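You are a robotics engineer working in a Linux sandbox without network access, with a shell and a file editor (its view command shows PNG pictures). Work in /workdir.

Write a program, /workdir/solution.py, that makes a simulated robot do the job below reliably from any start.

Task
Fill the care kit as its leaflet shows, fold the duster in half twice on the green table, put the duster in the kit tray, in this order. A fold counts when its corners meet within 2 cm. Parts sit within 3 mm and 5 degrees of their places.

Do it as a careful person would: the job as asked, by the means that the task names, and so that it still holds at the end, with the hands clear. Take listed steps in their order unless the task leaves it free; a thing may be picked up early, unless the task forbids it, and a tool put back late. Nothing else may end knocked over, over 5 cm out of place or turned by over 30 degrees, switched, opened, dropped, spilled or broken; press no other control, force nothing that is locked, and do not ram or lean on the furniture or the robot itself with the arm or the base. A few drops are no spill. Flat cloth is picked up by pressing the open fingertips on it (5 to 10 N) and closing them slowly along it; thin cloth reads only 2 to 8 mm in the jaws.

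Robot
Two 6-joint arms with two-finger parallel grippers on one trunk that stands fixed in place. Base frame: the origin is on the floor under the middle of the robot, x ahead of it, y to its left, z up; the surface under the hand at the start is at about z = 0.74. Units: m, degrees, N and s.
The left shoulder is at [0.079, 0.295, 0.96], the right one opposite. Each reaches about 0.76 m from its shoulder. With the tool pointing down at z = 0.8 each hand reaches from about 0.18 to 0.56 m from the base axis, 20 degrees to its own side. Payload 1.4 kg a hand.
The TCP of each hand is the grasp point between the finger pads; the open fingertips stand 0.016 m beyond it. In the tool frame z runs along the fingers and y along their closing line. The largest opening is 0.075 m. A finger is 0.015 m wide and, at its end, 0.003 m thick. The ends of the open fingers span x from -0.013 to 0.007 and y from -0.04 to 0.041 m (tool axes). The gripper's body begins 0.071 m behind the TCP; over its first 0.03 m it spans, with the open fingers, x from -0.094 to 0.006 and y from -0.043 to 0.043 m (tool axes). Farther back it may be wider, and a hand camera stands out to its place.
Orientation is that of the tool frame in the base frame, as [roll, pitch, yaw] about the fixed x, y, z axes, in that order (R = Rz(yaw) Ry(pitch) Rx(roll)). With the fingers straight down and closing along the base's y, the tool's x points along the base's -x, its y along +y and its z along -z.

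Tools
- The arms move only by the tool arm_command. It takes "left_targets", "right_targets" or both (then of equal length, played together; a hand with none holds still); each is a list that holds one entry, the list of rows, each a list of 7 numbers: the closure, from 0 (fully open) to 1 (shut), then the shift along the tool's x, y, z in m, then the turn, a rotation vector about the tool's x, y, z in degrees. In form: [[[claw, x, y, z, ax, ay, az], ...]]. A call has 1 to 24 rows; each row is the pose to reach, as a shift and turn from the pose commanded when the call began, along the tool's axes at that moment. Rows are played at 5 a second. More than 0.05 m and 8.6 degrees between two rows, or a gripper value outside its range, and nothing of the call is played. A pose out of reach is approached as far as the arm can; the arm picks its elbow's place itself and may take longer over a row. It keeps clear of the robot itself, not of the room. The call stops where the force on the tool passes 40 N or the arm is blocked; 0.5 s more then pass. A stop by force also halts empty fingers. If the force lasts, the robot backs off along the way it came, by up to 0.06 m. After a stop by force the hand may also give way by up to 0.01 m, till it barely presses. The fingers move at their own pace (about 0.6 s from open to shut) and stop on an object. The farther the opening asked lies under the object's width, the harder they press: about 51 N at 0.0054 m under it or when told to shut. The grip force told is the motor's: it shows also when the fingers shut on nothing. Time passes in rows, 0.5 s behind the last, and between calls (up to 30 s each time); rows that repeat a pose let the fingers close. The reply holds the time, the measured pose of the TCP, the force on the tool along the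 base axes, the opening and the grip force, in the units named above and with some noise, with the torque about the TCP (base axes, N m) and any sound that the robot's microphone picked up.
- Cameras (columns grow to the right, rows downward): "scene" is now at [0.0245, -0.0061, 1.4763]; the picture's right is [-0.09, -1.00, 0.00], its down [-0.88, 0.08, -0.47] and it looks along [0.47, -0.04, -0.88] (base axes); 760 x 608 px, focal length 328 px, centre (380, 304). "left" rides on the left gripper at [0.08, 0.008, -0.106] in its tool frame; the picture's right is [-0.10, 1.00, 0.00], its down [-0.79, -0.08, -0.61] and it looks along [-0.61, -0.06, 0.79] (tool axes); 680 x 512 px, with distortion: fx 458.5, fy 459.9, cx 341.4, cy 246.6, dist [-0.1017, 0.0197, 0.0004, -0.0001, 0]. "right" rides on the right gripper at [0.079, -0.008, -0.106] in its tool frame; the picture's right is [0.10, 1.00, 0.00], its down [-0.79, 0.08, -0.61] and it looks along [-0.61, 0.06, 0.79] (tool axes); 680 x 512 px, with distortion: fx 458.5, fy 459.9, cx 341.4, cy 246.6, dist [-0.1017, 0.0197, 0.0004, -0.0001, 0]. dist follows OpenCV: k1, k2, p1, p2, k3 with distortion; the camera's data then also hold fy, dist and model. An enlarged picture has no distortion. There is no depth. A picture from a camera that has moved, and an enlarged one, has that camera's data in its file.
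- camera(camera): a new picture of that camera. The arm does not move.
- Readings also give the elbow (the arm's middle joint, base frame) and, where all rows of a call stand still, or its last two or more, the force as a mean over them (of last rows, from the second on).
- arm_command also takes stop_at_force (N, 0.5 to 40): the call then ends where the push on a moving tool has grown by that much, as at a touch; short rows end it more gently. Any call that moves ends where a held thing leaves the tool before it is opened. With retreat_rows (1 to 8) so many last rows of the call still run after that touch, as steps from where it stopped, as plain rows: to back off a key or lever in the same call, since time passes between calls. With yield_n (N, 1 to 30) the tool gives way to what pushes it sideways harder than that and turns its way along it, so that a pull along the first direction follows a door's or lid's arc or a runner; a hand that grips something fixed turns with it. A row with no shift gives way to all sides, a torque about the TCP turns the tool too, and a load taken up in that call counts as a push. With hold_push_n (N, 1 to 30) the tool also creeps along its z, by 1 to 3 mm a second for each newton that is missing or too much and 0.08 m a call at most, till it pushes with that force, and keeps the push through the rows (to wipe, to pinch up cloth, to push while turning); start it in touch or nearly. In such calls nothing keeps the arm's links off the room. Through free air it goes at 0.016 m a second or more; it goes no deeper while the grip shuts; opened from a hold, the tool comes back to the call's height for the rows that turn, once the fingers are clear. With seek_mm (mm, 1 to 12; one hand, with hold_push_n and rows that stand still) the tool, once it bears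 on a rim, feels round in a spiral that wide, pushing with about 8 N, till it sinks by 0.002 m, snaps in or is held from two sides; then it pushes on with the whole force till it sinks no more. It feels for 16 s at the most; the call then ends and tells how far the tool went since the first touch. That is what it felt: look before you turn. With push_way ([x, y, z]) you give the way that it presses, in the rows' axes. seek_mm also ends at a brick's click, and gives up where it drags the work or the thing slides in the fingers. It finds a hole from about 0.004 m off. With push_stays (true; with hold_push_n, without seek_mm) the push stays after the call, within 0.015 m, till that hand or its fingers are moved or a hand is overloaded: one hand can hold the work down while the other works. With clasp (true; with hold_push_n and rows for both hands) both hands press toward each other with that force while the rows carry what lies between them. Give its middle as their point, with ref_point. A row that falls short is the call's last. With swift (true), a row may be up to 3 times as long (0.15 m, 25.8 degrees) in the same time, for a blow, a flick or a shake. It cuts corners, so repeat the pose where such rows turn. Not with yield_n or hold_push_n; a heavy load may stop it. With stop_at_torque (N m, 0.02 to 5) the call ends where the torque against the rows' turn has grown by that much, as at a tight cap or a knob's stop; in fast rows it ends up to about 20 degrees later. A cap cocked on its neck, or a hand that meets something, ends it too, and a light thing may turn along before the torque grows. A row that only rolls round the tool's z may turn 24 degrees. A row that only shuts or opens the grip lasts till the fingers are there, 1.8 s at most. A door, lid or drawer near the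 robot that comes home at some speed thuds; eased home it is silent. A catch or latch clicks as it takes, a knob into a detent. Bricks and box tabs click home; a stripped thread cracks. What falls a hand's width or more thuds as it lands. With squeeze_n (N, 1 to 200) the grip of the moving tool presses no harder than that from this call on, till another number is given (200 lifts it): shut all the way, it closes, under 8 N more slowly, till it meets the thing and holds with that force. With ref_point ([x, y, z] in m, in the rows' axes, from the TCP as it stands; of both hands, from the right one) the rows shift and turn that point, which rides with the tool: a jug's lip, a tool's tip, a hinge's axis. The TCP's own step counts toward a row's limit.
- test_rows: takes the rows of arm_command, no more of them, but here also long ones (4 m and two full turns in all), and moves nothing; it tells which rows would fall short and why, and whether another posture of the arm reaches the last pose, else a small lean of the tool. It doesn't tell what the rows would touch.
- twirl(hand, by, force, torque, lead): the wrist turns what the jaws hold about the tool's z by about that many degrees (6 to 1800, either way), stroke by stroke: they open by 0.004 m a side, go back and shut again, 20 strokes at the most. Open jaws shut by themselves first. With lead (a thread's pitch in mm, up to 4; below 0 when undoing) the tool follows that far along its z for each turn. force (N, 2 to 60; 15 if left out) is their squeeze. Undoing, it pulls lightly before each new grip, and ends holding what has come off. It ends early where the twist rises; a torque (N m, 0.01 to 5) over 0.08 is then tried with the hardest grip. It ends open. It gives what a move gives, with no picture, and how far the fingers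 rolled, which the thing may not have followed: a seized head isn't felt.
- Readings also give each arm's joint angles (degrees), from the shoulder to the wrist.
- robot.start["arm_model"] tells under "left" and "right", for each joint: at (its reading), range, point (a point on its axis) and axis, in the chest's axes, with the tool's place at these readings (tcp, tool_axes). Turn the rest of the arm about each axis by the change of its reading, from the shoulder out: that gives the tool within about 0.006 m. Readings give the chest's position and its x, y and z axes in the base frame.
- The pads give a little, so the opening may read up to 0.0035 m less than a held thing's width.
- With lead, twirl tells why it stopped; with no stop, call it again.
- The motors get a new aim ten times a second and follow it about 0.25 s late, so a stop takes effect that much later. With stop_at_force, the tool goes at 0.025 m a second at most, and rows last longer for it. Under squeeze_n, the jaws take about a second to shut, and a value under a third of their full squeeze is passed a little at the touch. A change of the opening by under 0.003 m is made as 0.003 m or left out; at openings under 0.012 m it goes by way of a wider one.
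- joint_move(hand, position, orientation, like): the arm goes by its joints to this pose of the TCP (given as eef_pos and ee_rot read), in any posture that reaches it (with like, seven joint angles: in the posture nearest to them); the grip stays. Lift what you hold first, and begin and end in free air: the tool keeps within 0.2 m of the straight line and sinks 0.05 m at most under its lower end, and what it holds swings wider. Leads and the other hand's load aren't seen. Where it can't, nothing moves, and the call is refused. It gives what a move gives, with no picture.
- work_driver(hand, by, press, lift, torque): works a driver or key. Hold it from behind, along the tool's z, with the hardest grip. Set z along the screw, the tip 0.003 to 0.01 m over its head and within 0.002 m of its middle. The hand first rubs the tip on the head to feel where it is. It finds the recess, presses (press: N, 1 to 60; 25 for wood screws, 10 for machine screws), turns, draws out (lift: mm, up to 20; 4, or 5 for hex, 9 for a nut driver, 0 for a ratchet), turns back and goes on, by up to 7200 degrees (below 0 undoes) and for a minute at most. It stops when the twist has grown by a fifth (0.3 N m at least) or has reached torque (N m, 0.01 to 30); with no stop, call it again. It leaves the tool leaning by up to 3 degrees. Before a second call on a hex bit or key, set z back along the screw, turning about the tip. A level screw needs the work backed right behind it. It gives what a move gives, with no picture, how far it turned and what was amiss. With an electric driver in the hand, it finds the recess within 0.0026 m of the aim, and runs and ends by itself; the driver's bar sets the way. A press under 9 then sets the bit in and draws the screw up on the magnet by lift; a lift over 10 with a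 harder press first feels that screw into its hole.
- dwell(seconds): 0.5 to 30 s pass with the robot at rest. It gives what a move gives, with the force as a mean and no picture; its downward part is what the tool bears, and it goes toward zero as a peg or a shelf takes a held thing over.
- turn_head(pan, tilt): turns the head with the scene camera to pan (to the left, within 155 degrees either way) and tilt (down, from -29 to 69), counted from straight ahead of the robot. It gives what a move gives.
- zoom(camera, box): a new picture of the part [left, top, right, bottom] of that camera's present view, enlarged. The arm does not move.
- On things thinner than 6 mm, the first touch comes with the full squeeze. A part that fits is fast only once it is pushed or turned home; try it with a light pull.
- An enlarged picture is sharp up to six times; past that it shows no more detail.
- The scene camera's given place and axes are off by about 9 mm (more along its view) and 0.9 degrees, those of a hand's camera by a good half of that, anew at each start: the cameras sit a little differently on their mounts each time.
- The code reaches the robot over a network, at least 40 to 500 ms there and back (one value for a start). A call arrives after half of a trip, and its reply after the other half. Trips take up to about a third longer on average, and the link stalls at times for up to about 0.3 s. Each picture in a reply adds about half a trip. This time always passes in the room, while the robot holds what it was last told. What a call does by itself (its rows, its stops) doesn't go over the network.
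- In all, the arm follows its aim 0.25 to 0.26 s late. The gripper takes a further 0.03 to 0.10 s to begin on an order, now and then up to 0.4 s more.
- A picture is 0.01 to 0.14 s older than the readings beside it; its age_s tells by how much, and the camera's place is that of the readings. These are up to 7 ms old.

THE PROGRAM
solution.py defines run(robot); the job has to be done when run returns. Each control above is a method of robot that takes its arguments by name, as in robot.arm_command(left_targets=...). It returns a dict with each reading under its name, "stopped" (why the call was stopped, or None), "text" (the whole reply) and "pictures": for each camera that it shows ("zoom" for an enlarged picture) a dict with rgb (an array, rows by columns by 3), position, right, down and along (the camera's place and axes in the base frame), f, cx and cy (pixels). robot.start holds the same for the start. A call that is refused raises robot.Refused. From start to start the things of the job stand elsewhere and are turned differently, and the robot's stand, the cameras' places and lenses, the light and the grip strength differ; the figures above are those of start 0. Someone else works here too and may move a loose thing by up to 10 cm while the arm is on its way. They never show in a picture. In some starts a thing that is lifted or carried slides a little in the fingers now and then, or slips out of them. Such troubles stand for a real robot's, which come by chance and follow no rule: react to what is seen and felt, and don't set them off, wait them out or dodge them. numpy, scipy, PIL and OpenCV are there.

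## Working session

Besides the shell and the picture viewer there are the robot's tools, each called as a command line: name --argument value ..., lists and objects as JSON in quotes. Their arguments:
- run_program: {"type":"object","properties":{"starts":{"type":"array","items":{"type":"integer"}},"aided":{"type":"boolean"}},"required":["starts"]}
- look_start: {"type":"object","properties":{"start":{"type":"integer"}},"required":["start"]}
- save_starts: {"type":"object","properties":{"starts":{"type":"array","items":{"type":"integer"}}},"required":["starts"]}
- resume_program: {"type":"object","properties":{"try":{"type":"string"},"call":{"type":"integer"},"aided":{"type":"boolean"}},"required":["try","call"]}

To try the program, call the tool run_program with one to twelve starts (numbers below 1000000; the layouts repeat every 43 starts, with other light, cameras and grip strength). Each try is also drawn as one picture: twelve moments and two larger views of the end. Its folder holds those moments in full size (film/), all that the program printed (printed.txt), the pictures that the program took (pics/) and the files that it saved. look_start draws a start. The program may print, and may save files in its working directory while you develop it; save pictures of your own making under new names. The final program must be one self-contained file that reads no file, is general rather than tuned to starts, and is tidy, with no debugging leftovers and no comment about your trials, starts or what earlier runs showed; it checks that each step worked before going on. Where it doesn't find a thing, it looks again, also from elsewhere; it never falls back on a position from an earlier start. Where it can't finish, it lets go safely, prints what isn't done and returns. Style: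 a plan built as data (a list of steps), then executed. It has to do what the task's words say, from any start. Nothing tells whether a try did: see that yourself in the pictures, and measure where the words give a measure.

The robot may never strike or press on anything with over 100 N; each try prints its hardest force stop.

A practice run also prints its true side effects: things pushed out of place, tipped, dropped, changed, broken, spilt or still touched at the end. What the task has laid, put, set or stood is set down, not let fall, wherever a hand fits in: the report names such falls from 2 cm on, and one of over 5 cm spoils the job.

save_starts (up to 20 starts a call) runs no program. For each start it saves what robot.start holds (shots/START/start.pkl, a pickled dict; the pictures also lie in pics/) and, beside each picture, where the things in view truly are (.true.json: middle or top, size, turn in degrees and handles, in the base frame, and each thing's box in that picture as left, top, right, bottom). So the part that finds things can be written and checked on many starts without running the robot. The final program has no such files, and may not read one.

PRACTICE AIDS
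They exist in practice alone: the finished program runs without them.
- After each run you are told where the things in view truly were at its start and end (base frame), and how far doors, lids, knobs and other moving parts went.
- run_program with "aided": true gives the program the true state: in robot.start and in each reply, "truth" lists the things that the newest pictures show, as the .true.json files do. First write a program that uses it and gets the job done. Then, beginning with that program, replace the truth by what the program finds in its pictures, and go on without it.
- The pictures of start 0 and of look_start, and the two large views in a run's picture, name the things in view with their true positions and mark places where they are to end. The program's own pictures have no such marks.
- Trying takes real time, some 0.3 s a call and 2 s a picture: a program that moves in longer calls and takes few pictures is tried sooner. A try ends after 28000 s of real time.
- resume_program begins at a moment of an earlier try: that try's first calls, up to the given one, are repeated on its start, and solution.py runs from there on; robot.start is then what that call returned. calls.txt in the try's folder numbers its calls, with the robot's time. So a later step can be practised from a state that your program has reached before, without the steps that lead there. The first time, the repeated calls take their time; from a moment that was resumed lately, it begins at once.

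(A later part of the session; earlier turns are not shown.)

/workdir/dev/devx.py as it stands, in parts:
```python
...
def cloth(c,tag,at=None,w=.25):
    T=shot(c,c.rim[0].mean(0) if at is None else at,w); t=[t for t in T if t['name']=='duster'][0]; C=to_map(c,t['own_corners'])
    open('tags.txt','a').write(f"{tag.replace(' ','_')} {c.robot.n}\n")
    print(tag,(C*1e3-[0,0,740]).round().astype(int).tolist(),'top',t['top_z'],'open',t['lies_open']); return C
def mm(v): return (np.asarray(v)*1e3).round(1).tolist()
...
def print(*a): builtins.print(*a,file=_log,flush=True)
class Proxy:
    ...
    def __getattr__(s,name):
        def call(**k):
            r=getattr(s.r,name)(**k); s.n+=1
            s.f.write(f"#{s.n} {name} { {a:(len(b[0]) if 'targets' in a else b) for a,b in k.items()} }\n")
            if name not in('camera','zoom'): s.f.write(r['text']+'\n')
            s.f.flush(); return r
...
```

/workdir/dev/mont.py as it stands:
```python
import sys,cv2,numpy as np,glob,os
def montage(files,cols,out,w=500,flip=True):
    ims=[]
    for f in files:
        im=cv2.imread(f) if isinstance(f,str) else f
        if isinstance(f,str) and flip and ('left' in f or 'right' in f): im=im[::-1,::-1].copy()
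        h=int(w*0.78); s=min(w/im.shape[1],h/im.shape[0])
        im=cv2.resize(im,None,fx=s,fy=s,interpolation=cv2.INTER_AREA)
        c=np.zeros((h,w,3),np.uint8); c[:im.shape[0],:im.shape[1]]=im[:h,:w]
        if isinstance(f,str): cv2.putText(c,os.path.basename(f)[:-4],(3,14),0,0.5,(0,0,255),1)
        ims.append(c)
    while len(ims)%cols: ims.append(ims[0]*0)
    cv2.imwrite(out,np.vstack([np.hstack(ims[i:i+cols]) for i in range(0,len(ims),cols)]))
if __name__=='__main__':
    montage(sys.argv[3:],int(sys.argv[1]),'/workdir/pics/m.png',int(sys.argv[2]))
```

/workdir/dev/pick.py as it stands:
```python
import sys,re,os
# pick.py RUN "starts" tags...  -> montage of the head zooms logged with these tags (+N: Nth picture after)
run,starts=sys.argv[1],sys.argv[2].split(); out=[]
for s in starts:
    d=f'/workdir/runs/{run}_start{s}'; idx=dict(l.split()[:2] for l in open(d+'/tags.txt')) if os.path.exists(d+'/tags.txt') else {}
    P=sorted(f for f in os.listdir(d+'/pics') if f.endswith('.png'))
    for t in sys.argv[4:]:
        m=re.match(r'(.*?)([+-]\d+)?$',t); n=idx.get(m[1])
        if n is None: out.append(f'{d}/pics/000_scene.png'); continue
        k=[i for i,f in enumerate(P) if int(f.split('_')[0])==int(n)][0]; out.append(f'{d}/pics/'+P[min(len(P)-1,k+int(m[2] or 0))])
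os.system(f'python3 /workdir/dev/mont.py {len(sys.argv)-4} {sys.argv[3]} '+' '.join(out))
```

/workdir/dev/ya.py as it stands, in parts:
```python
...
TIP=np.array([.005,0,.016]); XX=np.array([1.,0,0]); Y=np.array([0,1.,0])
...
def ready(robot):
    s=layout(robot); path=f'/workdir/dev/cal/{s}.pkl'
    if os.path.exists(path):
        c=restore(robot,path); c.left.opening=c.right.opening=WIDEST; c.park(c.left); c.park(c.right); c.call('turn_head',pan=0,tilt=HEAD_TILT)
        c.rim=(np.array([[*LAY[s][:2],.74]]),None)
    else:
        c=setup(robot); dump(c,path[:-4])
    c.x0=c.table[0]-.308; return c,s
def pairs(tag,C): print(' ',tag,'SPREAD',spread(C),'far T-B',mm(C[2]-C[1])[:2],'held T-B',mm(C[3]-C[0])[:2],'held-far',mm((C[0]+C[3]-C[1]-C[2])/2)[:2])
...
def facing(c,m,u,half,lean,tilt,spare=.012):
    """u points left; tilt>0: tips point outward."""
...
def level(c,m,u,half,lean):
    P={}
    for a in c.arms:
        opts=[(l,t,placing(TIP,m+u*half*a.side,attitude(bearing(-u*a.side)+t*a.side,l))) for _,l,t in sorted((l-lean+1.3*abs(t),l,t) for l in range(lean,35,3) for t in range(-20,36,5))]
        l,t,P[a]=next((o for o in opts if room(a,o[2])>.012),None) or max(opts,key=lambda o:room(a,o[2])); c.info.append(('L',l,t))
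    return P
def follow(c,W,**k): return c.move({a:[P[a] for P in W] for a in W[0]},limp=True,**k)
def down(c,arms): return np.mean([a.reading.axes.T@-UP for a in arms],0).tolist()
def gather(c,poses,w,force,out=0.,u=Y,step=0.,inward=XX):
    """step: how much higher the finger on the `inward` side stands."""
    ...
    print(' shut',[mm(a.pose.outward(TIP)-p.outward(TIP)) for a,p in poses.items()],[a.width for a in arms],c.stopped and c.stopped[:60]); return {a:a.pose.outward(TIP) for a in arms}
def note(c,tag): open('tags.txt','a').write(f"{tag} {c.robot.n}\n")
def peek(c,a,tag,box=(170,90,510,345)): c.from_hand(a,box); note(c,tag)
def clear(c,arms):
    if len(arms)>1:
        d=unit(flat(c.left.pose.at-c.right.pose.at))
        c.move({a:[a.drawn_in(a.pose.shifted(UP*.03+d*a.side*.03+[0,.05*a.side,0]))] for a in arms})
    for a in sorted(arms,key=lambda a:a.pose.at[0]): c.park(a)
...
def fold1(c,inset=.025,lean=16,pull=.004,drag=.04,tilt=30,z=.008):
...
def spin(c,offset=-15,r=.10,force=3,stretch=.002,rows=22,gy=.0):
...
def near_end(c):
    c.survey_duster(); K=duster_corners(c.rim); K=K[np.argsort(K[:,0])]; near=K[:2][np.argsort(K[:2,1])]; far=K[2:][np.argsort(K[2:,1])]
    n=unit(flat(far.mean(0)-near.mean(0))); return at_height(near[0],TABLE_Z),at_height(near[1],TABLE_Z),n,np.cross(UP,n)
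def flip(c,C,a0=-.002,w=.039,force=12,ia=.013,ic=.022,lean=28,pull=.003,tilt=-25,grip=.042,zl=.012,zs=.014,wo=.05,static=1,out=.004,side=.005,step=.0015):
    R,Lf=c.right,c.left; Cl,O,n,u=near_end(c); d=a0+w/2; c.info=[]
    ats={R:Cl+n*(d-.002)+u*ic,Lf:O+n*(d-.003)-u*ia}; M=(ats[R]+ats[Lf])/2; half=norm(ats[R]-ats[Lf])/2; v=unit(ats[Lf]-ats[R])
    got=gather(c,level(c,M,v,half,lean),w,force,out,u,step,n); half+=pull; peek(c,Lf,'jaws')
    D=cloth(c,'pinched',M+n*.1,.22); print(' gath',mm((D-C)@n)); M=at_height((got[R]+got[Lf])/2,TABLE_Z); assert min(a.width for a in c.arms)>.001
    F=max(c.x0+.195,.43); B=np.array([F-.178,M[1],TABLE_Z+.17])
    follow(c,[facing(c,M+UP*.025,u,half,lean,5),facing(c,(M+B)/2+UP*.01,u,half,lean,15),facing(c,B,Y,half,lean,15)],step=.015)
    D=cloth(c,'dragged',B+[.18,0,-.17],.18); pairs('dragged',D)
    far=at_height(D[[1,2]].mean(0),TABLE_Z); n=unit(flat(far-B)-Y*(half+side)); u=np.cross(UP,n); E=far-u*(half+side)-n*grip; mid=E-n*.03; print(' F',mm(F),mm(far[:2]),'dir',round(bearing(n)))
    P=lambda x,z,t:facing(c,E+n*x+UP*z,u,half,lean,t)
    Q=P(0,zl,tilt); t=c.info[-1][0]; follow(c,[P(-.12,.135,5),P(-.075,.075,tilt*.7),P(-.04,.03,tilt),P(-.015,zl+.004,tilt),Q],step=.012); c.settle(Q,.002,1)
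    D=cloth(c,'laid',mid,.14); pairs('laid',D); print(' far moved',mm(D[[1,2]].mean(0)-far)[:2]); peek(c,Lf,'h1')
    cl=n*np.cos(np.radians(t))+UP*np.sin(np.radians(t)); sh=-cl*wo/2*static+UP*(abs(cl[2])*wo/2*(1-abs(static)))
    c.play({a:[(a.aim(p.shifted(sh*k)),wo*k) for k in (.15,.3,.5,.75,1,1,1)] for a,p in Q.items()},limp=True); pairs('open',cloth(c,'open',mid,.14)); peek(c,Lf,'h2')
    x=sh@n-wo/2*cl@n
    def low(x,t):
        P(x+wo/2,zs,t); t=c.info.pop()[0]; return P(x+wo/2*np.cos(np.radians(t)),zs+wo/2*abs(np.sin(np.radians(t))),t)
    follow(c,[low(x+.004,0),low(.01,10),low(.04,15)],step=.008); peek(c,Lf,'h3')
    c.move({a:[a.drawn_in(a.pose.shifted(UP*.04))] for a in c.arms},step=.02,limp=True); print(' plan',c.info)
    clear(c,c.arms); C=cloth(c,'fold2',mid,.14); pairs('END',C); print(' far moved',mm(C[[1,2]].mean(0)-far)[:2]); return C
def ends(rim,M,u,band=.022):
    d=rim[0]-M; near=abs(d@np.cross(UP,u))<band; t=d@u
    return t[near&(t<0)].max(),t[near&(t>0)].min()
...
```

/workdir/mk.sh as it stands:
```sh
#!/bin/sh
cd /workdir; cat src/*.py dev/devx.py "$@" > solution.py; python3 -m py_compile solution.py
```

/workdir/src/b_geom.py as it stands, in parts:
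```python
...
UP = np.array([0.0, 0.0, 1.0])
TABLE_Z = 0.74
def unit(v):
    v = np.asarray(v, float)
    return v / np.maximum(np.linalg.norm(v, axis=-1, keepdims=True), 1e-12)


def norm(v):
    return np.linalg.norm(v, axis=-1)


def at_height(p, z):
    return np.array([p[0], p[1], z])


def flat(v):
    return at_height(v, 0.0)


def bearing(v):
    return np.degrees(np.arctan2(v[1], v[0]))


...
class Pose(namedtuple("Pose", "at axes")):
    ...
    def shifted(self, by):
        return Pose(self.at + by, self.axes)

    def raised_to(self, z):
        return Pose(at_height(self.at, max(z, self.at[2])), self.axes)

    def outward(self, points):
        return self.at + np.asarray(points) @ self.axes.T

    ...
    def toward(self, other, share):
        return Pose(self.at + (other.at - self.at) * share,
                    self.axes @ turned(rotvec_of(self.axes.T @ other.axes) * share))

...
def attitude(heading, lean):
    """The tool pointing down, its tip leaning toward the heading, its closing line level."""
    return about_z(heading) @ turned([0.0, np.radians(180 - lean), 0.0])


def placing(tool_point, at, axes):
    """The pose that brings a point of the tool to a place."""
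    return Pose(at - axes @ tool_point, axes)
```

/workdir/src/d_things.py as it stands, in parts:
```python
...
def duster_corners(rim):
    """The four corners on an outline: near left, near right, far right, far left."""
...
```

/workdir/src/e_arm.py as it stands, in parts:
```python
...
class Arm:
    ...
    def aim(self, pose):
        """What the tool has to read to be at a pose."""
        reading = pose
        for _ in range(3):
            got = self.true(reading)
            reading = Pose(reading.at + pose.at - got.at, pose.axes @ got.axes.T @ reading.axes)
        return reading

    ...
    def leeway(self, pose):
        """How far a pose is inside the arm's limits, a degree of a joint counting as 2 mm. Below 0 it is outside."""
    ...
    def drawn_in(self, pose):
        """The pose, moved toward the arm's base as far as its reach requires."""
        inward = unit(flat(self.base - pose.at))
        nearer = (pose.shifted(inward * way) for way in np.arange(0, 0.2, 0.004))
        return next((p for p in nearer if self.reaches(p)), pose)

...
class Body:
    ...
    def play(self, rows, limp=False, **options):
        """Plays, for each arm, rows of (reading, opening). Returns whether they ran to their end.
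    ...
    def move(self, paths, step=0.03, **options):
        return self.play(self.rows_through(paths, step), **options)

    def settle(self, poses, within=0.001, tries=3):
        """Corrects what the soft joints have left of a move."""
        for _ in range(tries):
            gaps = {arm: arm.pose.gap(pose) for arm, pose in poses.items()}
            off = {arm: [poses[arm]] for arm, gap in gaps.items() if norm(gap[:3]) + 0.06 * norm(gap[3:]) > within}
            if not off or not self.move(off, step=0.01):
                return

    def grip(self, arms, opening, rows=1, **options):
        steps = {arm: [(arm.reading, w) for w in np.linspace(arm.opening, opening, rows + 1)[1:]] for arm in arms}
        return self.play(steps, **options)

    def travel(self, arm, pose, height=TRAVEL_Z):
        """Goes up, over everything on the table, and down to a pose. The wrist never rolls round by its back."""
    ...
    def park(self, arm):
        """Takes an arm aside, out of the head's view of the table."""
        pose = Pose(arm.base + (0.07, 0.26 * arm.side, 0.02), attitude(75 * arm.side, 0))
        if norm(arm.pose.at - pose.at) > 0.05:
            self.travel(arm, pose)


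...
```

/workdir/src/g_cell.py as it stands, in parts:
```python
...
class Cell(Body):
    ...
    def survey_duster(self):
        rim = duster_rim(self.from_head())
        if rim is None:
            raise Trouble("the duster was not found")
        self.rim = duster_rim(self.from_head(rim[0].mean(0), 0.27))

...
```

```bash
cd /workdir && python3 - <<'E'
import re
s=open('dev/devx.py').read()
s=s.replace("""f"{tag.replace(' ','_')} {c.robot.n}\\n\"""","""f"{tag.replace(' ','_')} {c.robot.pics}\\n\"""")
s=s.replace("s.n=0\n","s.n=0; s.pics=0\n",1).replace("r=getattr(s.r,name)(**k); s.n+=1","r=getattr(s.r,name)(**k); s.n+=1; s.pics+=name in('camera','zoom')")
open('dev/devx.py','w').write(s)
s=open('dev/ya.py').read().replace('{tag} {c.robot.n}','{tag} {c.robot.pics}'); open('dev/ya.py','w').write(s)
s=open('dev/pick.py').read().replace("k=[i for i,f in enumerate(P) if int(f.split('_')[0])==int(n)][0]","k=int(n)+2"); open('dev/pick.py','w').write(s)
E
grep -n "pics" dev/devx.py | cut -c1-150; d=runs/039_start0/pics; e=runs/039_start10/pics; ls $e | grep png | tr '\n' ' '; python3 dev/mont.py 4 480 $d/060_zoom.png $d/067_zoom.png $d/068_zoom.png $d/070_zoom.png $d/071_zoom.png $d/074_zoom.png $d/080_zoom.png $d/093_zoom.png
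```

```text
20:    open('tags.txt','a').write(f"{tag.replace(' ','_')} {c.robot.pics}\n")
27:    def __init__(s,r): s.r=r; s.start=r.start; s.Refused=r.Refused; s.f=open('replies.txt','w'); s.n=0; s.pics=0
30:            r=getattr(s.r,name)(**k); s.n+=1; s.pics+=name in('camera','zoom')
000_left.png 000_right.png 000_scene.png 005_scene.png 006_zoom.png 007_zoom.png 029_zoom.png 030_scene.png 031_zoom.png 046_zoom.png 047_scene.png 048_zoom.png 060_zoom.png 061_zoom.png 063_zoom.png 067_zoom.png 068_zoom.png 070_zoom.png 071_zoom.png 074_zoom.png 080_zoom.png 081_scene.png 082_zoom.png 093_zoom.png 094_zoom.png 099_zoom.png 103_zoom.png 108_zoom.png 
```

View /workdir/pics/m.png

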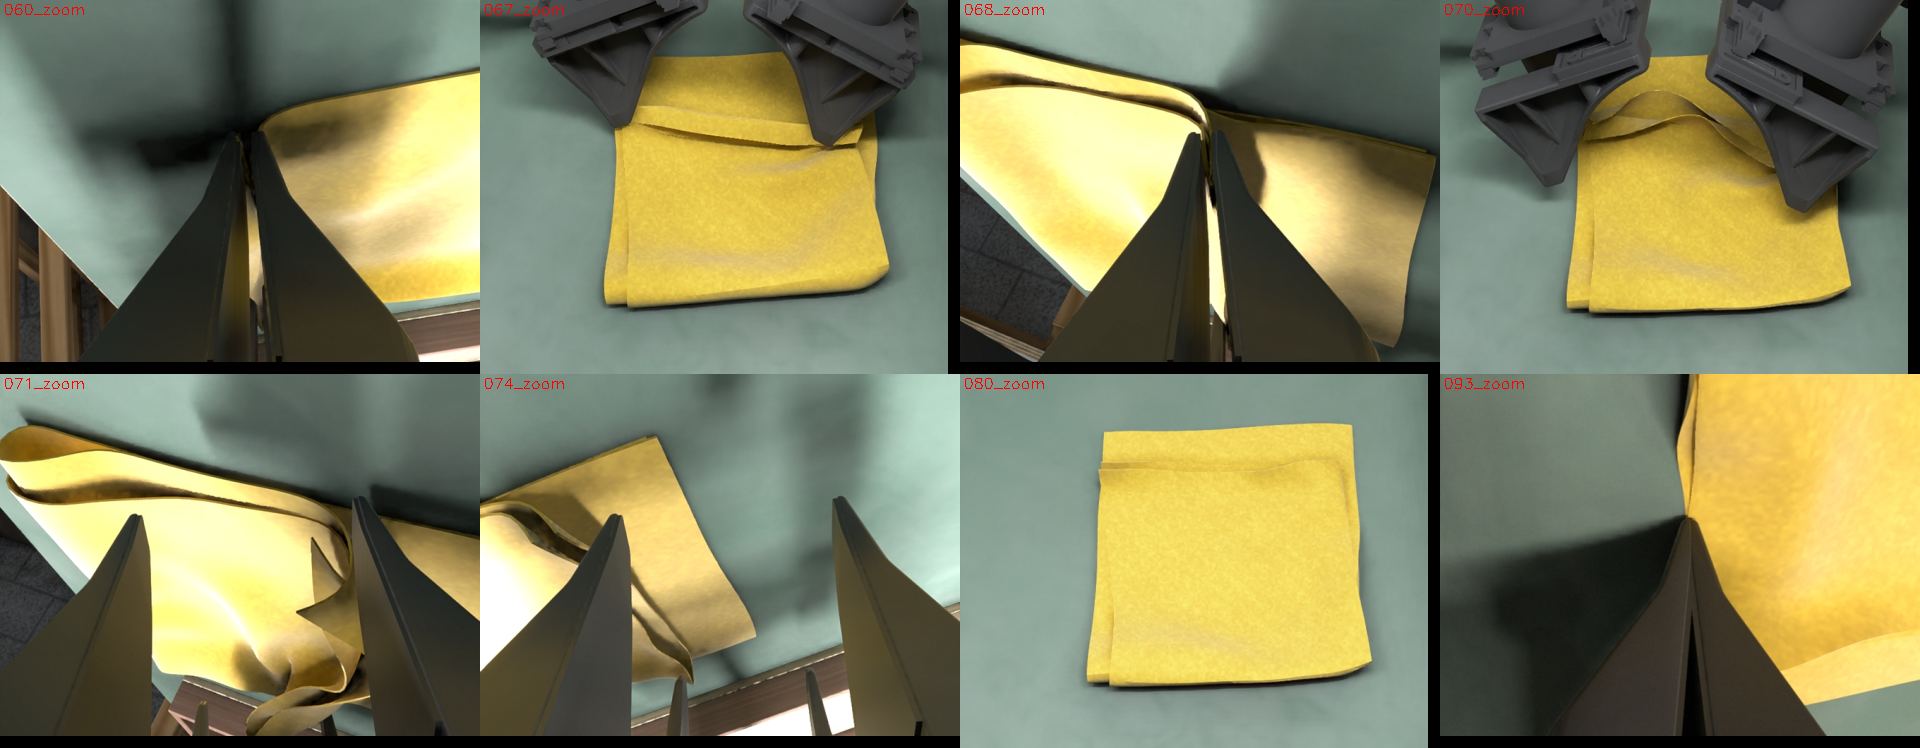

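```bash
cd /workdir && grep -n "CLAMP\|def edge_axes\|def unscoop" dev/x[e-l].py | cut -c1-60 | head -20; sed -n '/^def carry4/,/^def [a-z]*(/p' dev/xl.py; grep -h -A8 "^def edge_axes\|^def unscoop" dev/x[e-l].py | head -40; grep -h "^CLAMP" dev/x*.py
```

```text
dev/xe.py:1:CLAMP=np.array([-.003,0,.016])
dev/xe.py:32:    P=placing(CLAMP,at_height(E+u*depth,floor+.
dev/xe.py:42:    tips={R:P.outward(CLAMP),Lf:Lf.pose.outward
dev/xe.py:50:            Q={R:placing(CLAMP,m-d*half+UP*(.01
dev/xe.py:57:def unscoop(c,a,u,other=None,w=.014):
dev/xe.py:67:    tray=np.array([c.table[0]-.146,c.table[1]-.
dev/xe.py:69:        return next((q for q in (placing(CLAMP,
dev/xf.py:3:    P=placing(CLAMP,at_height(E+u*(reach+w/2*np.
dev/xf.py:17:    tips={R:P.outward(CLAMP),Lf:Lf.pose.outward
dev/xf.py:25:            Q={R:placing(CLAMP,m-d+up,T@scoop_a
dev/xg.py:2:def edge_axes(d,theta,cam):
dev/xg.py:11:    P=placing(CLAMP,at_height(E+u*reach+d*w/2*n
dev/xg.py:22:        opts=[placing(CLAMP,m+u*a.side*half,Pos
dev/xg.py:35:    tips={R:P.outward(CLAMP),Lf:PL.outward(CLAM
dev/xg.py:42:    miss=flat(D[list(free)].mean(0)-(V[-1][R].o
dev/xh.py:12:    low=lambda p:placing(CLAMP,at_height(p+d*w/
dev/xh.py:19:    D=cloth(c,'clamped',(Cl+O)/2,.14); tip=R.po
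dev/xh.py:21:    R,Lf=c.right,c.left; pt={R:CLAMP,Lf:TIP}; A
dev/xh.py:31:    miss=flat(D[[0,3]].mean(0)-(last[R].outward
dev/xi.py:3:    P=placing(CLAMP,at_height(E+u*(reach+w/2*np.
def carry4(c,pin=False,theta=45,w=.05,reach=.024,frac=.5,gap=0.):
    R,Lf=c.right,c.left; c.survey_duster(); K=duster_corners(c.rim); mid=at_height(K.mean(0),TABLE_Z); e=unit(flat(K[2]-K[1])); u=np.cross(UP,e); C=cloth(c,'before',mid,.14)
    E=at_height(K[1]+(K[2]-K[1])*frac,TABLE_Z); t0,t1=ends(c.rim,E+u*.08,u); E=E+u*(.08+t0)
    if pin:
        c.grip([Lf],0); Q=tip_pose(E+u*.115,-90,35); c.travel(Lf,Q.shifted(UP*.03),height=.84); c.move({Lf:[Q.shifted(UP*.008)]},step=.01); c.grip([Lf],0,6,hold_push_n=3,push_way=(Lf.reading.axes.T@-UP).tolist())
    c.grip([R],w); th=np.radians(theta); A=edge_axes(u,theta,-XX)
    P=placing(CLAMP,at_height(E+u*(reach+w/2*np.cos(th)),TABLE_Z+gap+(w/2+.0035)*np.sin(th)),A); out=P.shifted(-u*(reach+.012))
    c.travel(R,out.shifted(UP*.035),height=.84); c.move({R:[out.shifted(UP*.003)]},step=.02); c.settle({R:out},tries=2); c.from_hand(R,(130,60,550,376))
    c.move({R:[P,P]},step=.006); print(' in',mm(R.pose.at-P.at),c.stopped and c.stopped[:40]); c.from_hand(R,(130,60,550,376))
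    G=placing(CLAMP,at_height(E+u*(reach+.002),TABLE_Z+.006),A); c.play({R:[(R.aim(P.toward(G,k)),w*(1-k)) for k in np.linspace(0,1,9)[1:]]+[(R.aim(G),0)]*2},limp=True)
    if pin: c.move({Lf:[Lf.pose.shifted(UP*.04)]},step=.01); c.park(Lf)
    D=cloth(c,'scooped',mid,.14); print(' w',R.width,'moved',mm((D-C).mean(0))[:2]); pairs('scooped',D); c.from_hand(R,(130,60,550,376))
    tray=np.array([c.table[0]-.146,c.table[1]-.266,.745]); here=G.outward(CLAMP); L=.155-reach; end=tray+[0,-.078+reach,.008]; H=.766+L+.02
    pose=lambda p,t:placing(CLAMP,p,edge_axes(Y,t,-XX)); top=at_height(end+Y*(L+.015),H)
    W=[pose(at_height(here+Y*.015,.785),40),pose(at_height(here+Y*.06,.84),20),pose(at_height(here+Y*.09,H),5),pose(top,5)]
    V=[pose(at_height(top,.745+L+.004),8),pose(at_height(end+Y*(L*.5+.012),.745+L*.5),25),pose(end+Y*.015+UP*.006,38),pose(end,40)]
    print(' room',[round(R.leeway(p)*1e3) for p in W+V]); c.move({R:W},step=.012,limp=True); c.call('dwell',seconds=.5); D=cloth(c,'hang',tray+Y*.08+UP*.1,.18); print(' hang',mm(D-D.mean(0)))
    c.move({R:V},step=.008,limp=True); pairs('put',cloth(c,'put',tray,.16))
    unscoop(c,R,Y,w=.03); c.park(R); C=cloth(c,'final',tray,.16); pairs('TRAY',C)
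def unscoop(c,a,u,other=None,w=.014):
    cl=a.pose.axes[:,1]*np.sign(a.pose.axes[2,1]); P=a.pose.shifted(cl*w*.35)
    c.play({a:[(a.aim(a.pose.toward(P,k)),w*k) for k in(.33,.66,1,1)]},limp=True)
    c.move({a:[P.shifted(-u*d+UP*e) for d,e in((.02,.004),(.04,.012),(.05,.04))]},step=.006,limp=True)
    if other: let_go(c,[other],np.array([-1.,0,0]),.016)
def carry3(c,frac=.5,theta=42,stroke=.028,force=11,depth=.022,H=.13):
    a=c.right; c.survey_duster(); K=duster_corners(c.rim); e=unit(flat(K[2]-K[1])); u=np.cross(UP,e); h=bearing(u)
    E=at_height(K[1]+(K[2]-K[1])*frac,TABLE_Z); t0,t1=ends(c.rim,E+u*.08,u); E=E+u*(.08+t0); mid=at_height(K.mean(0),TABLE_Z); C=cloth(c,'before',mid,.14)
    got=arch(c,{a:tip_pose(E+u*.02,h,20)},{a:(.075,.075-stroke)},force); D=cloth(c,'arched4',mid,.14); print(' gath4',mm((D-C)@e))
--
def edge_axes(d,theta,cam):
    """tool pointing along the level direction d, theta from the vertical, jaws over each other, camera toward cam."""
    z=d*np.sin(np.radians(theta))-UP*np.cos(np.radians(theta)); x=np.cross(UP,d); x=x*np.sign(x@cam); return np.stack([x,np.cross(z,x),z],1)
def s_track(Lh=.303,over=.0):
    up=[(.0,.03,0),(.02,.08,.45),(.04,.15,1),(.03,.24,1),(0,Lh+.015,1)]
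    down=[(.03,Lh-.008,1),(.11,Lh-.10,1),(.185+over,Lh-.198,.9),(.13,.095,.7),(.09,.075,.5),(.05,.045,.3),(.03,.025,.1),(.02,.016,0)]
    return up,down
def scoop_in(c,a,E,u,A,theta,w,reach,slide=np.zeros(3),rise=.004,floor=TABLE_Z,peek=True,ride=.002):
    c.grip([a],w); th=np.radians(theta); d=unit(flat(A[:,2]))
CLAMP=np.array([-.003,0,.016])
```

```bash
cd /workdir && cat > dev/yb.py <<'E'
CLAMP=np.array([-.003,0,.016])
def edge_axes(d,theta,cam):
    z=d*np.sin(np.radians(theta))-UP*np.cos(np.radians(theta)); x=np.cross(UP,d); x=x*np.sign(x@cam); return np.stack([x,np.cross(z,x),z],1)
def iron(c,m,n,u,half,lean=28,force=3,wo=.075,static=1.,rows=14):
    P=level(c,m,u,half,lean); c.grip(c.arms,0)
    c.move({a:[a.pose.raised_to(.775),p.shifted(UP*.035),p.shifted(UP*.011)] for a,p in P.items()},step=.012); c.settle({a:p.shifted(UP*.011) for a,p in P.items()},.002,1)
    ws=[0]*7+list(np.linspace(0,wo,rows+1)[1:])+[wo]*2
    c.play({a:[(a.reading.shifted(n*x/2*static),x) for x in ws] for a in c.arms},limp=True,hold_push_n=force,push_way=down(c,c.arms))
    print(' ironed',[mm(a.pose.outward(TIP)-p.outward(TIP)) for a,p in P.items()],c.stopped); peek(c,c.left,'ir',(100,40,580,400))
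    c.move({a:[a.drawn_in(a.pose.shifted(UP*.04))] for a in c.arms},step=.01,limp=True)
def flip(c,C,a0=-.002,w=.039,force=12,ia=.013,ic=.022,lean=28,pull=.003,tilt=-25,grip=.038,zl=.012,out=.004,side=.005,back=.025,**I):
    R,Lf=c.right,c.left; Cl,O,n,u=near_end(c); d=a0+w/2; c.info=[]
    ats={R:Cl+n*(d-.002)+u*ic,Lf:O+n*(d-.003)-u*ia}; M=(ats[R]+ats[Lf])/2; half=norm(ats[R]-ats[Lf])/2; v=unit(ats[Lf]-ats[R])
    got=gather(c,level(c,M,v,half,lean),w,force,out,u,0,n); half+=pull; peek(c,Lf,'jaws')
    D=cloth(c,'pinched',M+n*.1,.22); print(' gath',mm((D-C)@n)); M=at_height((got[R]+got[Lf])/2,TABLE_Z); assert min(a.width for a in c.arms)>.001
    F=max(c.x0+.195,.43); B=np.array([F-.178,M[1],TABLE_Z+.17])
    follow(c,[facing(c,M+UP*.025,u,half,lean,5),facing(c,(M+B)/2+UP*.01,u,half,lean,15),facing(c,B,Y,half,lean,15)],step=.015)
    D=cloth(c,'dragged',B+[.18,0,-.17],.18); pairs('dragged',D)
    far=at_height(D[[1,2]].mean(0),TABLE_Z); n=unit(flat(far-B)-Y*(half+side)); u=np.cross(UP,n); E=far-u*(half+side)-n*grip; mid=E-n*.03; print(' F',mm(F),mm(far[:2]),'dir',round(bearing(n)))
    P=lambda x,z,t:facing(c,E+n*x+UP*z,u,half,lean,t)
    follow(c,[P(-.12,.135,5),P(-.075,.075,tilt*.7),P(-.04,.03,tilt)],step=.012)
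    D=cloth(c,'near',mid,.14); f2=at_height(D[[1,2]].mean(0),TABLE_Z); print(' far moved',mm(f2-far)[:2]); E=E+f2-far; far=f2
    Q=P(0,zl,tilt); follow(c,[P(-.015,zl+.004,tilt),Q],step=.012); c.settle(Q,.002,1)
    D=cloth(c,'laid',mid,.14); pairs('laid',D); print(' far moved',mm(D[[1,2]].mean(0)-far)[:2]); peek(c,Lf,'h1')
    c.grip(c.arms,.03,5,limp=True); c.move({a:[a.pose.shifted(UP*.035+n*.008)] for a in c.arms},step=.008,limp=True)
    pairs('open',cloth(c,'open',mid,.14)); peek(c,Lf,'h2')
    iron(c,E-n*back,n,u,half,**I); print(' plan',c.info)
    clear(c,c.arms); C=cloth(c,'fold2',mid,.14); pairs('END',C); print(' far moved',mm(C[[1,2]].mean(0)-far)[:2],'z',mm(C[:,2]-.74)); return C
def stow(c,C,theta=45,w=.05,reach=.024,frac=.5,gap=0.,pin=.115,extra=.015):
    R,Lf=c.right,c.left; c.survey_duster(); K=duster_corners(c.rim); mid=at_height(K.mean(0),TABLE_Z); e=unit(flat(K[2]-K[1])); u=np.cross(UP,e)
    E=at_height(K[1]+(K[2]-K[1])*frac,TABLE_Z); t0,t1=ends(c.rim,E+u*.08,u); E=E+u*(.08+t0)
    c.grip([Lf],0); Q=placing(TIP,E+u*pin,attitude(-90,35)); c.travel(Lf,Q.shifted(UP*.03),height=.84); c.move({Lf:[Q.shifted(UP*.010)]},step=.01); c.grip([Lf],0,7,hold_push_n=3,push_way=down(c,[Lf]))
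    c.grip([R],w); th=np.radians(theta); A=edge_axes(u,theta,-XX)
    P=placing(CLAMP,at_height(E+u*(reach+w/2*np.cos(th)),TABLE_Z+gap+(w/2+.0035)*np.sin(th)),A); out=P.shifted(-u*(reach+.012))
    c.travel(R,out.shifted(UP*.035),height=.84); c.move({R:[out.shifted(UP*.003)]},step=.02); c.settle({R:out},tries=2); peek(c,R,'s0',(130,60,550,376))
    c.move({R:[P,P]},step=.006); print(' in',mm(R.pose.at-P.at),c.stopped and c.stopped[:40]); peek(c,R,'s1',(130,60,550,376))
    G=placing(CLAMP,at_height(E+u*(reach+.002),TABLE_Z+.006),A); c.play({R:[(R.aim(P.toward(G,k)),w*(1-k)) for k in np.linspace(0,1,9)[1:]]+[(R.aim(G),0)]*2},limp=True)
    c.move({Lf:[Lf.pose.shifted(UP*.04)]},step=.01); c.park(Lf)
    D=cloth(c,'scooped',mid,.14); print(' w',R.width,'moved',mm((D-C).mean(0))[:2]); pairs('scooped',D); peek(c,R,'s2',(130,60,550,376))
    tray=np.array([c.table[0]-.146,c.table[1]-.266,.745]); here=G.outward(CLAMP); L=.155-reach; end=tray+[(frac-.5)*.16,-.078+reach,.008]; H=.766+L+.02
    pose=lambda p,t:placing(CLAMP,p,edge_axes(Y,t,-XX)); top=at_height(end+Y*(L+extra),H)
    W=[pose(at_height(here+Y*.015,.785),40),pose(at_height(here+Y*.06,.84),20),pose(at_height(here+Y*.09,H),5),pose(top,5)]
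    V=[pose(at_height(top,.745+L+.004),8),pose(at_height(end+Y*(L*.5+.012),.745+L*.5),25),pose(end+Y*.015+UP*.006,38),pose(end,40)]
    print(' room',[round(R.leeway(p)*1e3) for p in W+V]); c.move({R:W},step=.012,limp=True); c.call('dwell',seconds=.5); D=cloth(c,'hang',tray+Y*.08+UP*.1,.18); pairs('hang',D)
    c.move({R:V},step=.008,limp=True); pairs('put',cloth(c,'put',tray,.16))
    cl=R.pose.axes[:,1]*np.sign(R.pose.axes[2,1]); P=R.pose.shifted(cl*.03*.35)
    c.play({R:[(R.aim(R.pose.toward(P,k)),.03*k) for k in(.33,.66,1,1)]},limp=True)
    c.move({R:[P.shifted(-Y*d+UP*e) for d,e in((.02,.004),(.04,.012),(.05,.04))]},step=.006,limp=True)
    c.park(R); C=cloth(c,'final',tray,.16); pairs('TRAY',C); print(' at',mm(C.mean(0)-tray))
E
cat > dev/y1.py <<'E'
def experiment(robot):
    c,s=ready(robot); fold1(c); C=spin(c,gy=.06)
    J,K={0:(dict(),dict()),10:(dict(static=0,back=.012),dict(w=.04)),14:(dict(force=12,back=.035),dict(theta=50)),9:(dict(wo=.06),dict(frac=.6)),29:(dict(static=.6),dict(frac=.65,reach=.03)),22:(dict(tilt=-35),dict(extra=.03))}[s]; print('VAR',J,K)
    C=flip(c,C,**J); stow(c,C,**K)
E
./mk.sh dev/ya.py dev/yb.py dev/y1.py; cat v.sh
```

```text
#!/bin/sh
# v.sh run from-pattern drop-pattern
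for d in /workdir/runs/$1_start*; do echo "== ${d##*start}"; sed -n "/$2/,\$p" $d/log.txt | grep -v "^real\|^DUMP${3:+\\|$3}" | cut -c1-200; grep -h "out of reach\|stopped in" $d/replies.txt | grep -v "left the tool" | cut -c1-130 | head -3; done; date
```

run_program --starts '[0,10,14,9,29,22]' --aided true

```text
start 0: the program ran to its end; ended at 204 s after 98 calls; force stops 0; side effects: none; picture: runs/040_start0/film.png
truly, at the start (base frame, m): polish tin middle [0.356, 0.335, 0.755], turned 120.0 degrees; oil bottle middle [0.445, 0.283, 0.779], turned 68.0 degrees; buffing brush middle [0.637, 0.288, 0.759], turned 42.0 degrees; filler stick middle [0.701, 0.227, 0.765], turned -64.0 degrees; filler stick middle [0.264, 0.264, 0.765], turned -78.0 degrees; duster middle [0.423, 0.032, 0.74], its own corners [[0.253, 0.196, 0.741], [0.262, -0.128, 0.741], [0.585, -0.125, 0.741], [0.576, 0.198, 0.741]], 100% lying open; green table top [0.535, -0.02, 0.74], turned -90.0 degrees; kit tray top [0.389, -0.286, 0.745], turned -90.0 degrees; kit tray middle [0.43, -0.286, 0.753], turned -90.0 degrees
truly, at the end (base frame, m): polish tin middle [0.356, 0.335, 0.755], turned 120.0 degrees; oil bottle middle [0.445, 0.283, 0.779], turned 68.0 degrees; buffing brush middle [0.637, 0.288, 0.759], turned 42.0 degrees; filler stick middle [0.701, 0.227, 0.765], turned -64.0 degrees; filler stick middle [0.264, 0.264, 0.765], turned -78.0 degrees; duster middle [0.364, -0.22, 0.758], its own corners [[0.444, -0.24, 0.758], [0.329, -0.072, 0.741], [0.329, -0.071, 0.742], [0.44, -0.274, 0.756]], 31% lying open; green table top [0.535, -0.02, 0.74], turned -90.0 degrees; kit tray top [0.389, -0.286, 0.745], turned -90.0 degrees

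start 10: the program ran to its end; ended at 193 s after 100 calls; force stops 0; side effects: none; picture: runs/040_start10/film.png
truly, at the start (base frame, m): polish tin middle [0.428, 0.342, 0.755], turned -80.0 degrees; oil bottle middle [0.648, 0.422, 0.779], turned -50.0 degrees; buffing brush middle [0.514, 0.308, 0.759], turned -131.0 degrees; filler stick middle [0.561, 0.388, 0.765], turned 73.0 degrees; filler stick middle [0.338, 0.396, 0.765], turned 82.0 degrees; duster middle [0.489, 0.084, 0.74], its own corners [[0.312, 0.242, 0.741], [0.333, -0.081, 0.741], [0.655, -0.067, 0.741], [0.635, 0.256, 0.741]], 100% lying open; green table top [0.585, 0.03, 0.74], turned -90.0 degrees; kit tray top [0.439, -0.236, 0.745], turned -90.0 degrees; kit tray middle [0.48, -0.236, 0.753], turned -90.0 degrees
truly, at the end (base frame, m): polish tin middle [0.428, 0.342, 0.755], turned -80.0 degrees; oil bottle middle [0.648, 0.422, 0.779], turned -50.0 degrees; buffing brush middle [0.514, 0.308, 0.759], turned -131.0 degrees; filler stick middle [0.561, 0.388, 0.765], turned 73.0 degrees; filler stick middle [0.338, 0.396, 0.765], turned 82.0 degrees; duster middle [0.428, -0.167, 0.755], its own corners [[0.505, -0.165, 0.763], [0.383, -0.033, 0.741], [0.385, -0.032, 0.741], [0.502, -0.14, 0.776]], 33% lying open; green table top [0.585, 0.03, 0.74], turned -90.0 degrees; kit tray top [0.439, -0.236, 0.745], turned -90.0 degrees

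start 14: the program ran to its end; ended at 198 s after 97 calls; force stops 1, the hardest at 40 N; side effects: none; picture: runs/040_start14/film.png
truly, at the start (base frame, m): polish tin middle [0.423, 0.418, 0.755], turned 28.0 degrees; oil bottle middle [0.679, 0.383, 0.779], turned -144.0 degrees; buffing brush middle [0.544, 0.39, 0.759], turned 39.0 degrees; filler stick middle [0.738, 0.304, 0.765], turned 170.0 degrees; filler stick middle [0.523, 0.318, 0.765], turned 159.0 degrees; duster middle [0.537, 0.109, 0.74], its own corners [[0.358, 0.264, 0.741], [0.383, -0.058, 0.741], [0.705, -0.04, 0.741], [0.68, 0.282, 0.741]], 100% lying open; green table top [0.635, 0.03, 0.74], turned -90.0 degrees; kit tray top [0.489, -0.236, 0.745], turned -90.0 degrees; kit tray middle [0.53, -0.236, 0.753], turned -90.0 degrees
truly, at the end (base frame, m): polish tin middle [0.423, 0.418, 0.755], turned 28.0 degrees; oil bottle middle [0.679, 0.383, 0.779], turned -144.0 degrees; buffing brush middle [0.544, 0.39, 0.759], turned 39.0 degrees; filler stick middle [0.738, 0.304, 0.765], turned 170.0 degrees; filler stick middle [0.523, 0.318, 0.765], turned 159.0 degrees; duster middle [0.466, -0.226, 0.751], its own corners [[0.533, -0.163, 0.759], [0.545, -0.145, 0.746], [0.549, -0.15, 0.746], [0.533, -0.158, 0.756]], 26% lying open; green table top [0.635, 0.03, 0.74], turned -90.0 degrees; kit tray top [0.489, -0.236, 0.745], turned -90.0 degrees

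start 9: the program ran to its end; ended at 205 s after 100 calls; force stops 0; side effects: none; picture: runs/040_start9/film.png
truly, at the start (base frame, m): polish tin middle [0.685, 0.394, 0.755], turned -11.0 degrees; oil bottle middle [0.376, 0.381, 0.779], turned -39.0 degrees; buffing brush middle [0.436, 0.351, 0.759], turned -90.0 degrees; filler stick middle [0.611, 0.43, 0.765], turned 170.0 degrees; filler stick middle [0.433, 0.45, 0.765], turned 130.0 degrees; duster middle [0.51, 0.149, 0.74], its own corners [[0.331, 0.304, 0.741], [0.356, -0.019, 0.741], [0.679, 0.001, 0.741], [0.653, 0.323, 0.741]], 100% lying open; green table top [0.585, 0.08, 0.74], turned -90.0 degrees; kit tray top [0.439, -0.186, 0.745], turned -90.0 degrees; kit tray middle [0.48, -0.186, 0.753], turned -90.0 degrees
truly, at the end (base frame, m): polish tin middle [0.685, 0.394, 0.755], turned -11.0 degrees; oil bottle middle [0.376, 0.381, 0.779], turned -39.0 degrees; buffing brush middle [0.436, 0.351, 0.759], turned -90.0 degrees; filler stick middle [0.611, 0.43, 0.765], turned 170.0 degrees; filler stick middle [0.433, 0.45, 0.765], turned 130.0 degrees; duster middle [0.455, -0.093, 0.753], its own corners [[0.419, -0.181, 0.749], [0.404, 0.064, 0.741], [0.409, 0.064, 0.741], [0.576, -0.146, 0.771]], 50% lying open; green table top [0.585, 0.08, 0.74], turned -90.0 degrees; kit tray top [0.439, -0.186, 0.745], turned -90.0 degrees

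start 29: the program ran to its end; ended at 211 s after 99 calls; force stops 0; side effects: none; picture: runs/040_start29/film.png
truly, at the start (base frame, m): polish tin middle [0.556, 0.252, 0.755], turned -106.0 degrees; oil bottle middle [0.402, 0.236, 0.779], turned -160.0 degrees; buffing brush middle [0.468, 0.302, 0.759], turned -52.0 degrees; filler stick middle [0.468, 0.389, 0.765], turned -61.0 degrees; filler stick middle [0.609, 0.331, 0.765], turned 7.0 degrees; duster middle [0.549, 0.019, 0.74], its own corners [[0.373, 0.178, 0.741], [0.391, -0.145, 0.741], [0.714, -0.133, 0.741], [0.696, 0.189, 0.741]], 100% lying open; green table top [0.635, -0.02, 0.74], turned -90.0 degrees; kit tray top [0.489, -0.286, 0.745], turned -90.0 degrees; kit tray middle [0.53, -0.286, 0.753], turned -90.0 degrees
truly, at the end (base frame, m): polish tin middle [0.556, 0.252, 0.755], turned -106.0 degrees; oil bottle middle [0.402, 0.236, 0.779], turned -160.0 degrees; buffing brush middle [0.468, 0.302, 0.759], turned -52.0 degrees; filler stick middle [0.468, 0.389, 0.765], turned -61.0 degrees; filler stick middle [0.609, 0.331, 0.765], turned 7.0 degrees; duster middle [0.493, -0.274, 0.751], its own corners [[0.581, -0.229, 0.749], [0.576, -0.2, 0.746], [0.593, -0.22, 0.746], [0.582, -0.23, 0.748]], 27% lying open; green table top [0.635, -0.02, 0.74], turned -90.0 degrees; kit tray top [0.489, -0.286, 0.745], turned -90.0 degrees

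start 22: the program ran to its end; ended at 201 s after 100 calls; force stops 0; side effects: none; picture: runs/040_start22/film.png
truly, at the start (base frame, m): polish tin middle [0.339, 0.359, 0.755], turned -154.0 degrees; oil bottle middle [0.567, 0.349, 0.779], turned 108.0 degrees; buffing brush middle [0.57, 0.228, 0.759], turned -84.0 degrees; filler stick middle [0.458, 0.405, 0.765], turned 178.0 degrees; filler stick middle [0.417, 0.304, 0.765], turned 162.0 degrees; duster middle [0.378, 0.077, 0.74], its own corners [[0.201, 0.235, 0.741], [0.221, -0.088, 0.741], [0.544, -0.074, 0.741], [0.524, 0.248, 0.741]], 100% lying open; green table top [0.485, 0.03, 0.74], turned -90.0 degrees; kit tray top [0.339, -0.236, 0.745], turned -90.0 degrees; kit tray middle [0.38, -0.236, 0.753], turned -90.0 degrees; care kit leaflet middle [0.682, -0.091, 0.873], turned -87.0 degrees
truly, at the end (base frame, m): polish tin middle [0.339, 0.359, 0.755], turned -154.0 degrees; oil bottle middle [0.567, 0.349, 0.779], turned 108.0 degrees; buffing brush middle [0.57, 0.228, 0.759], turned -84.0 degrees; filler stick middle [0.458, 0.405, 0.765], turned 178.0 degrees; filler stick middle [0.417, 0.304, 0.765], turned 162.0 degrees; duster middle [0.327, -0.221, 0.749], its own corners [[0.386, -0.149, 0.748], [0.401, -0.134, 0.746], [0.405, -0.132, 0.747], [0.399, -0.157, 0.756]], 29% lying open; green table top [0.485, 0.03, 0.74], turned -90.0 degrees; kit tray top [0.339, -0.236, 0.745], turned -90.0 degrees
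```

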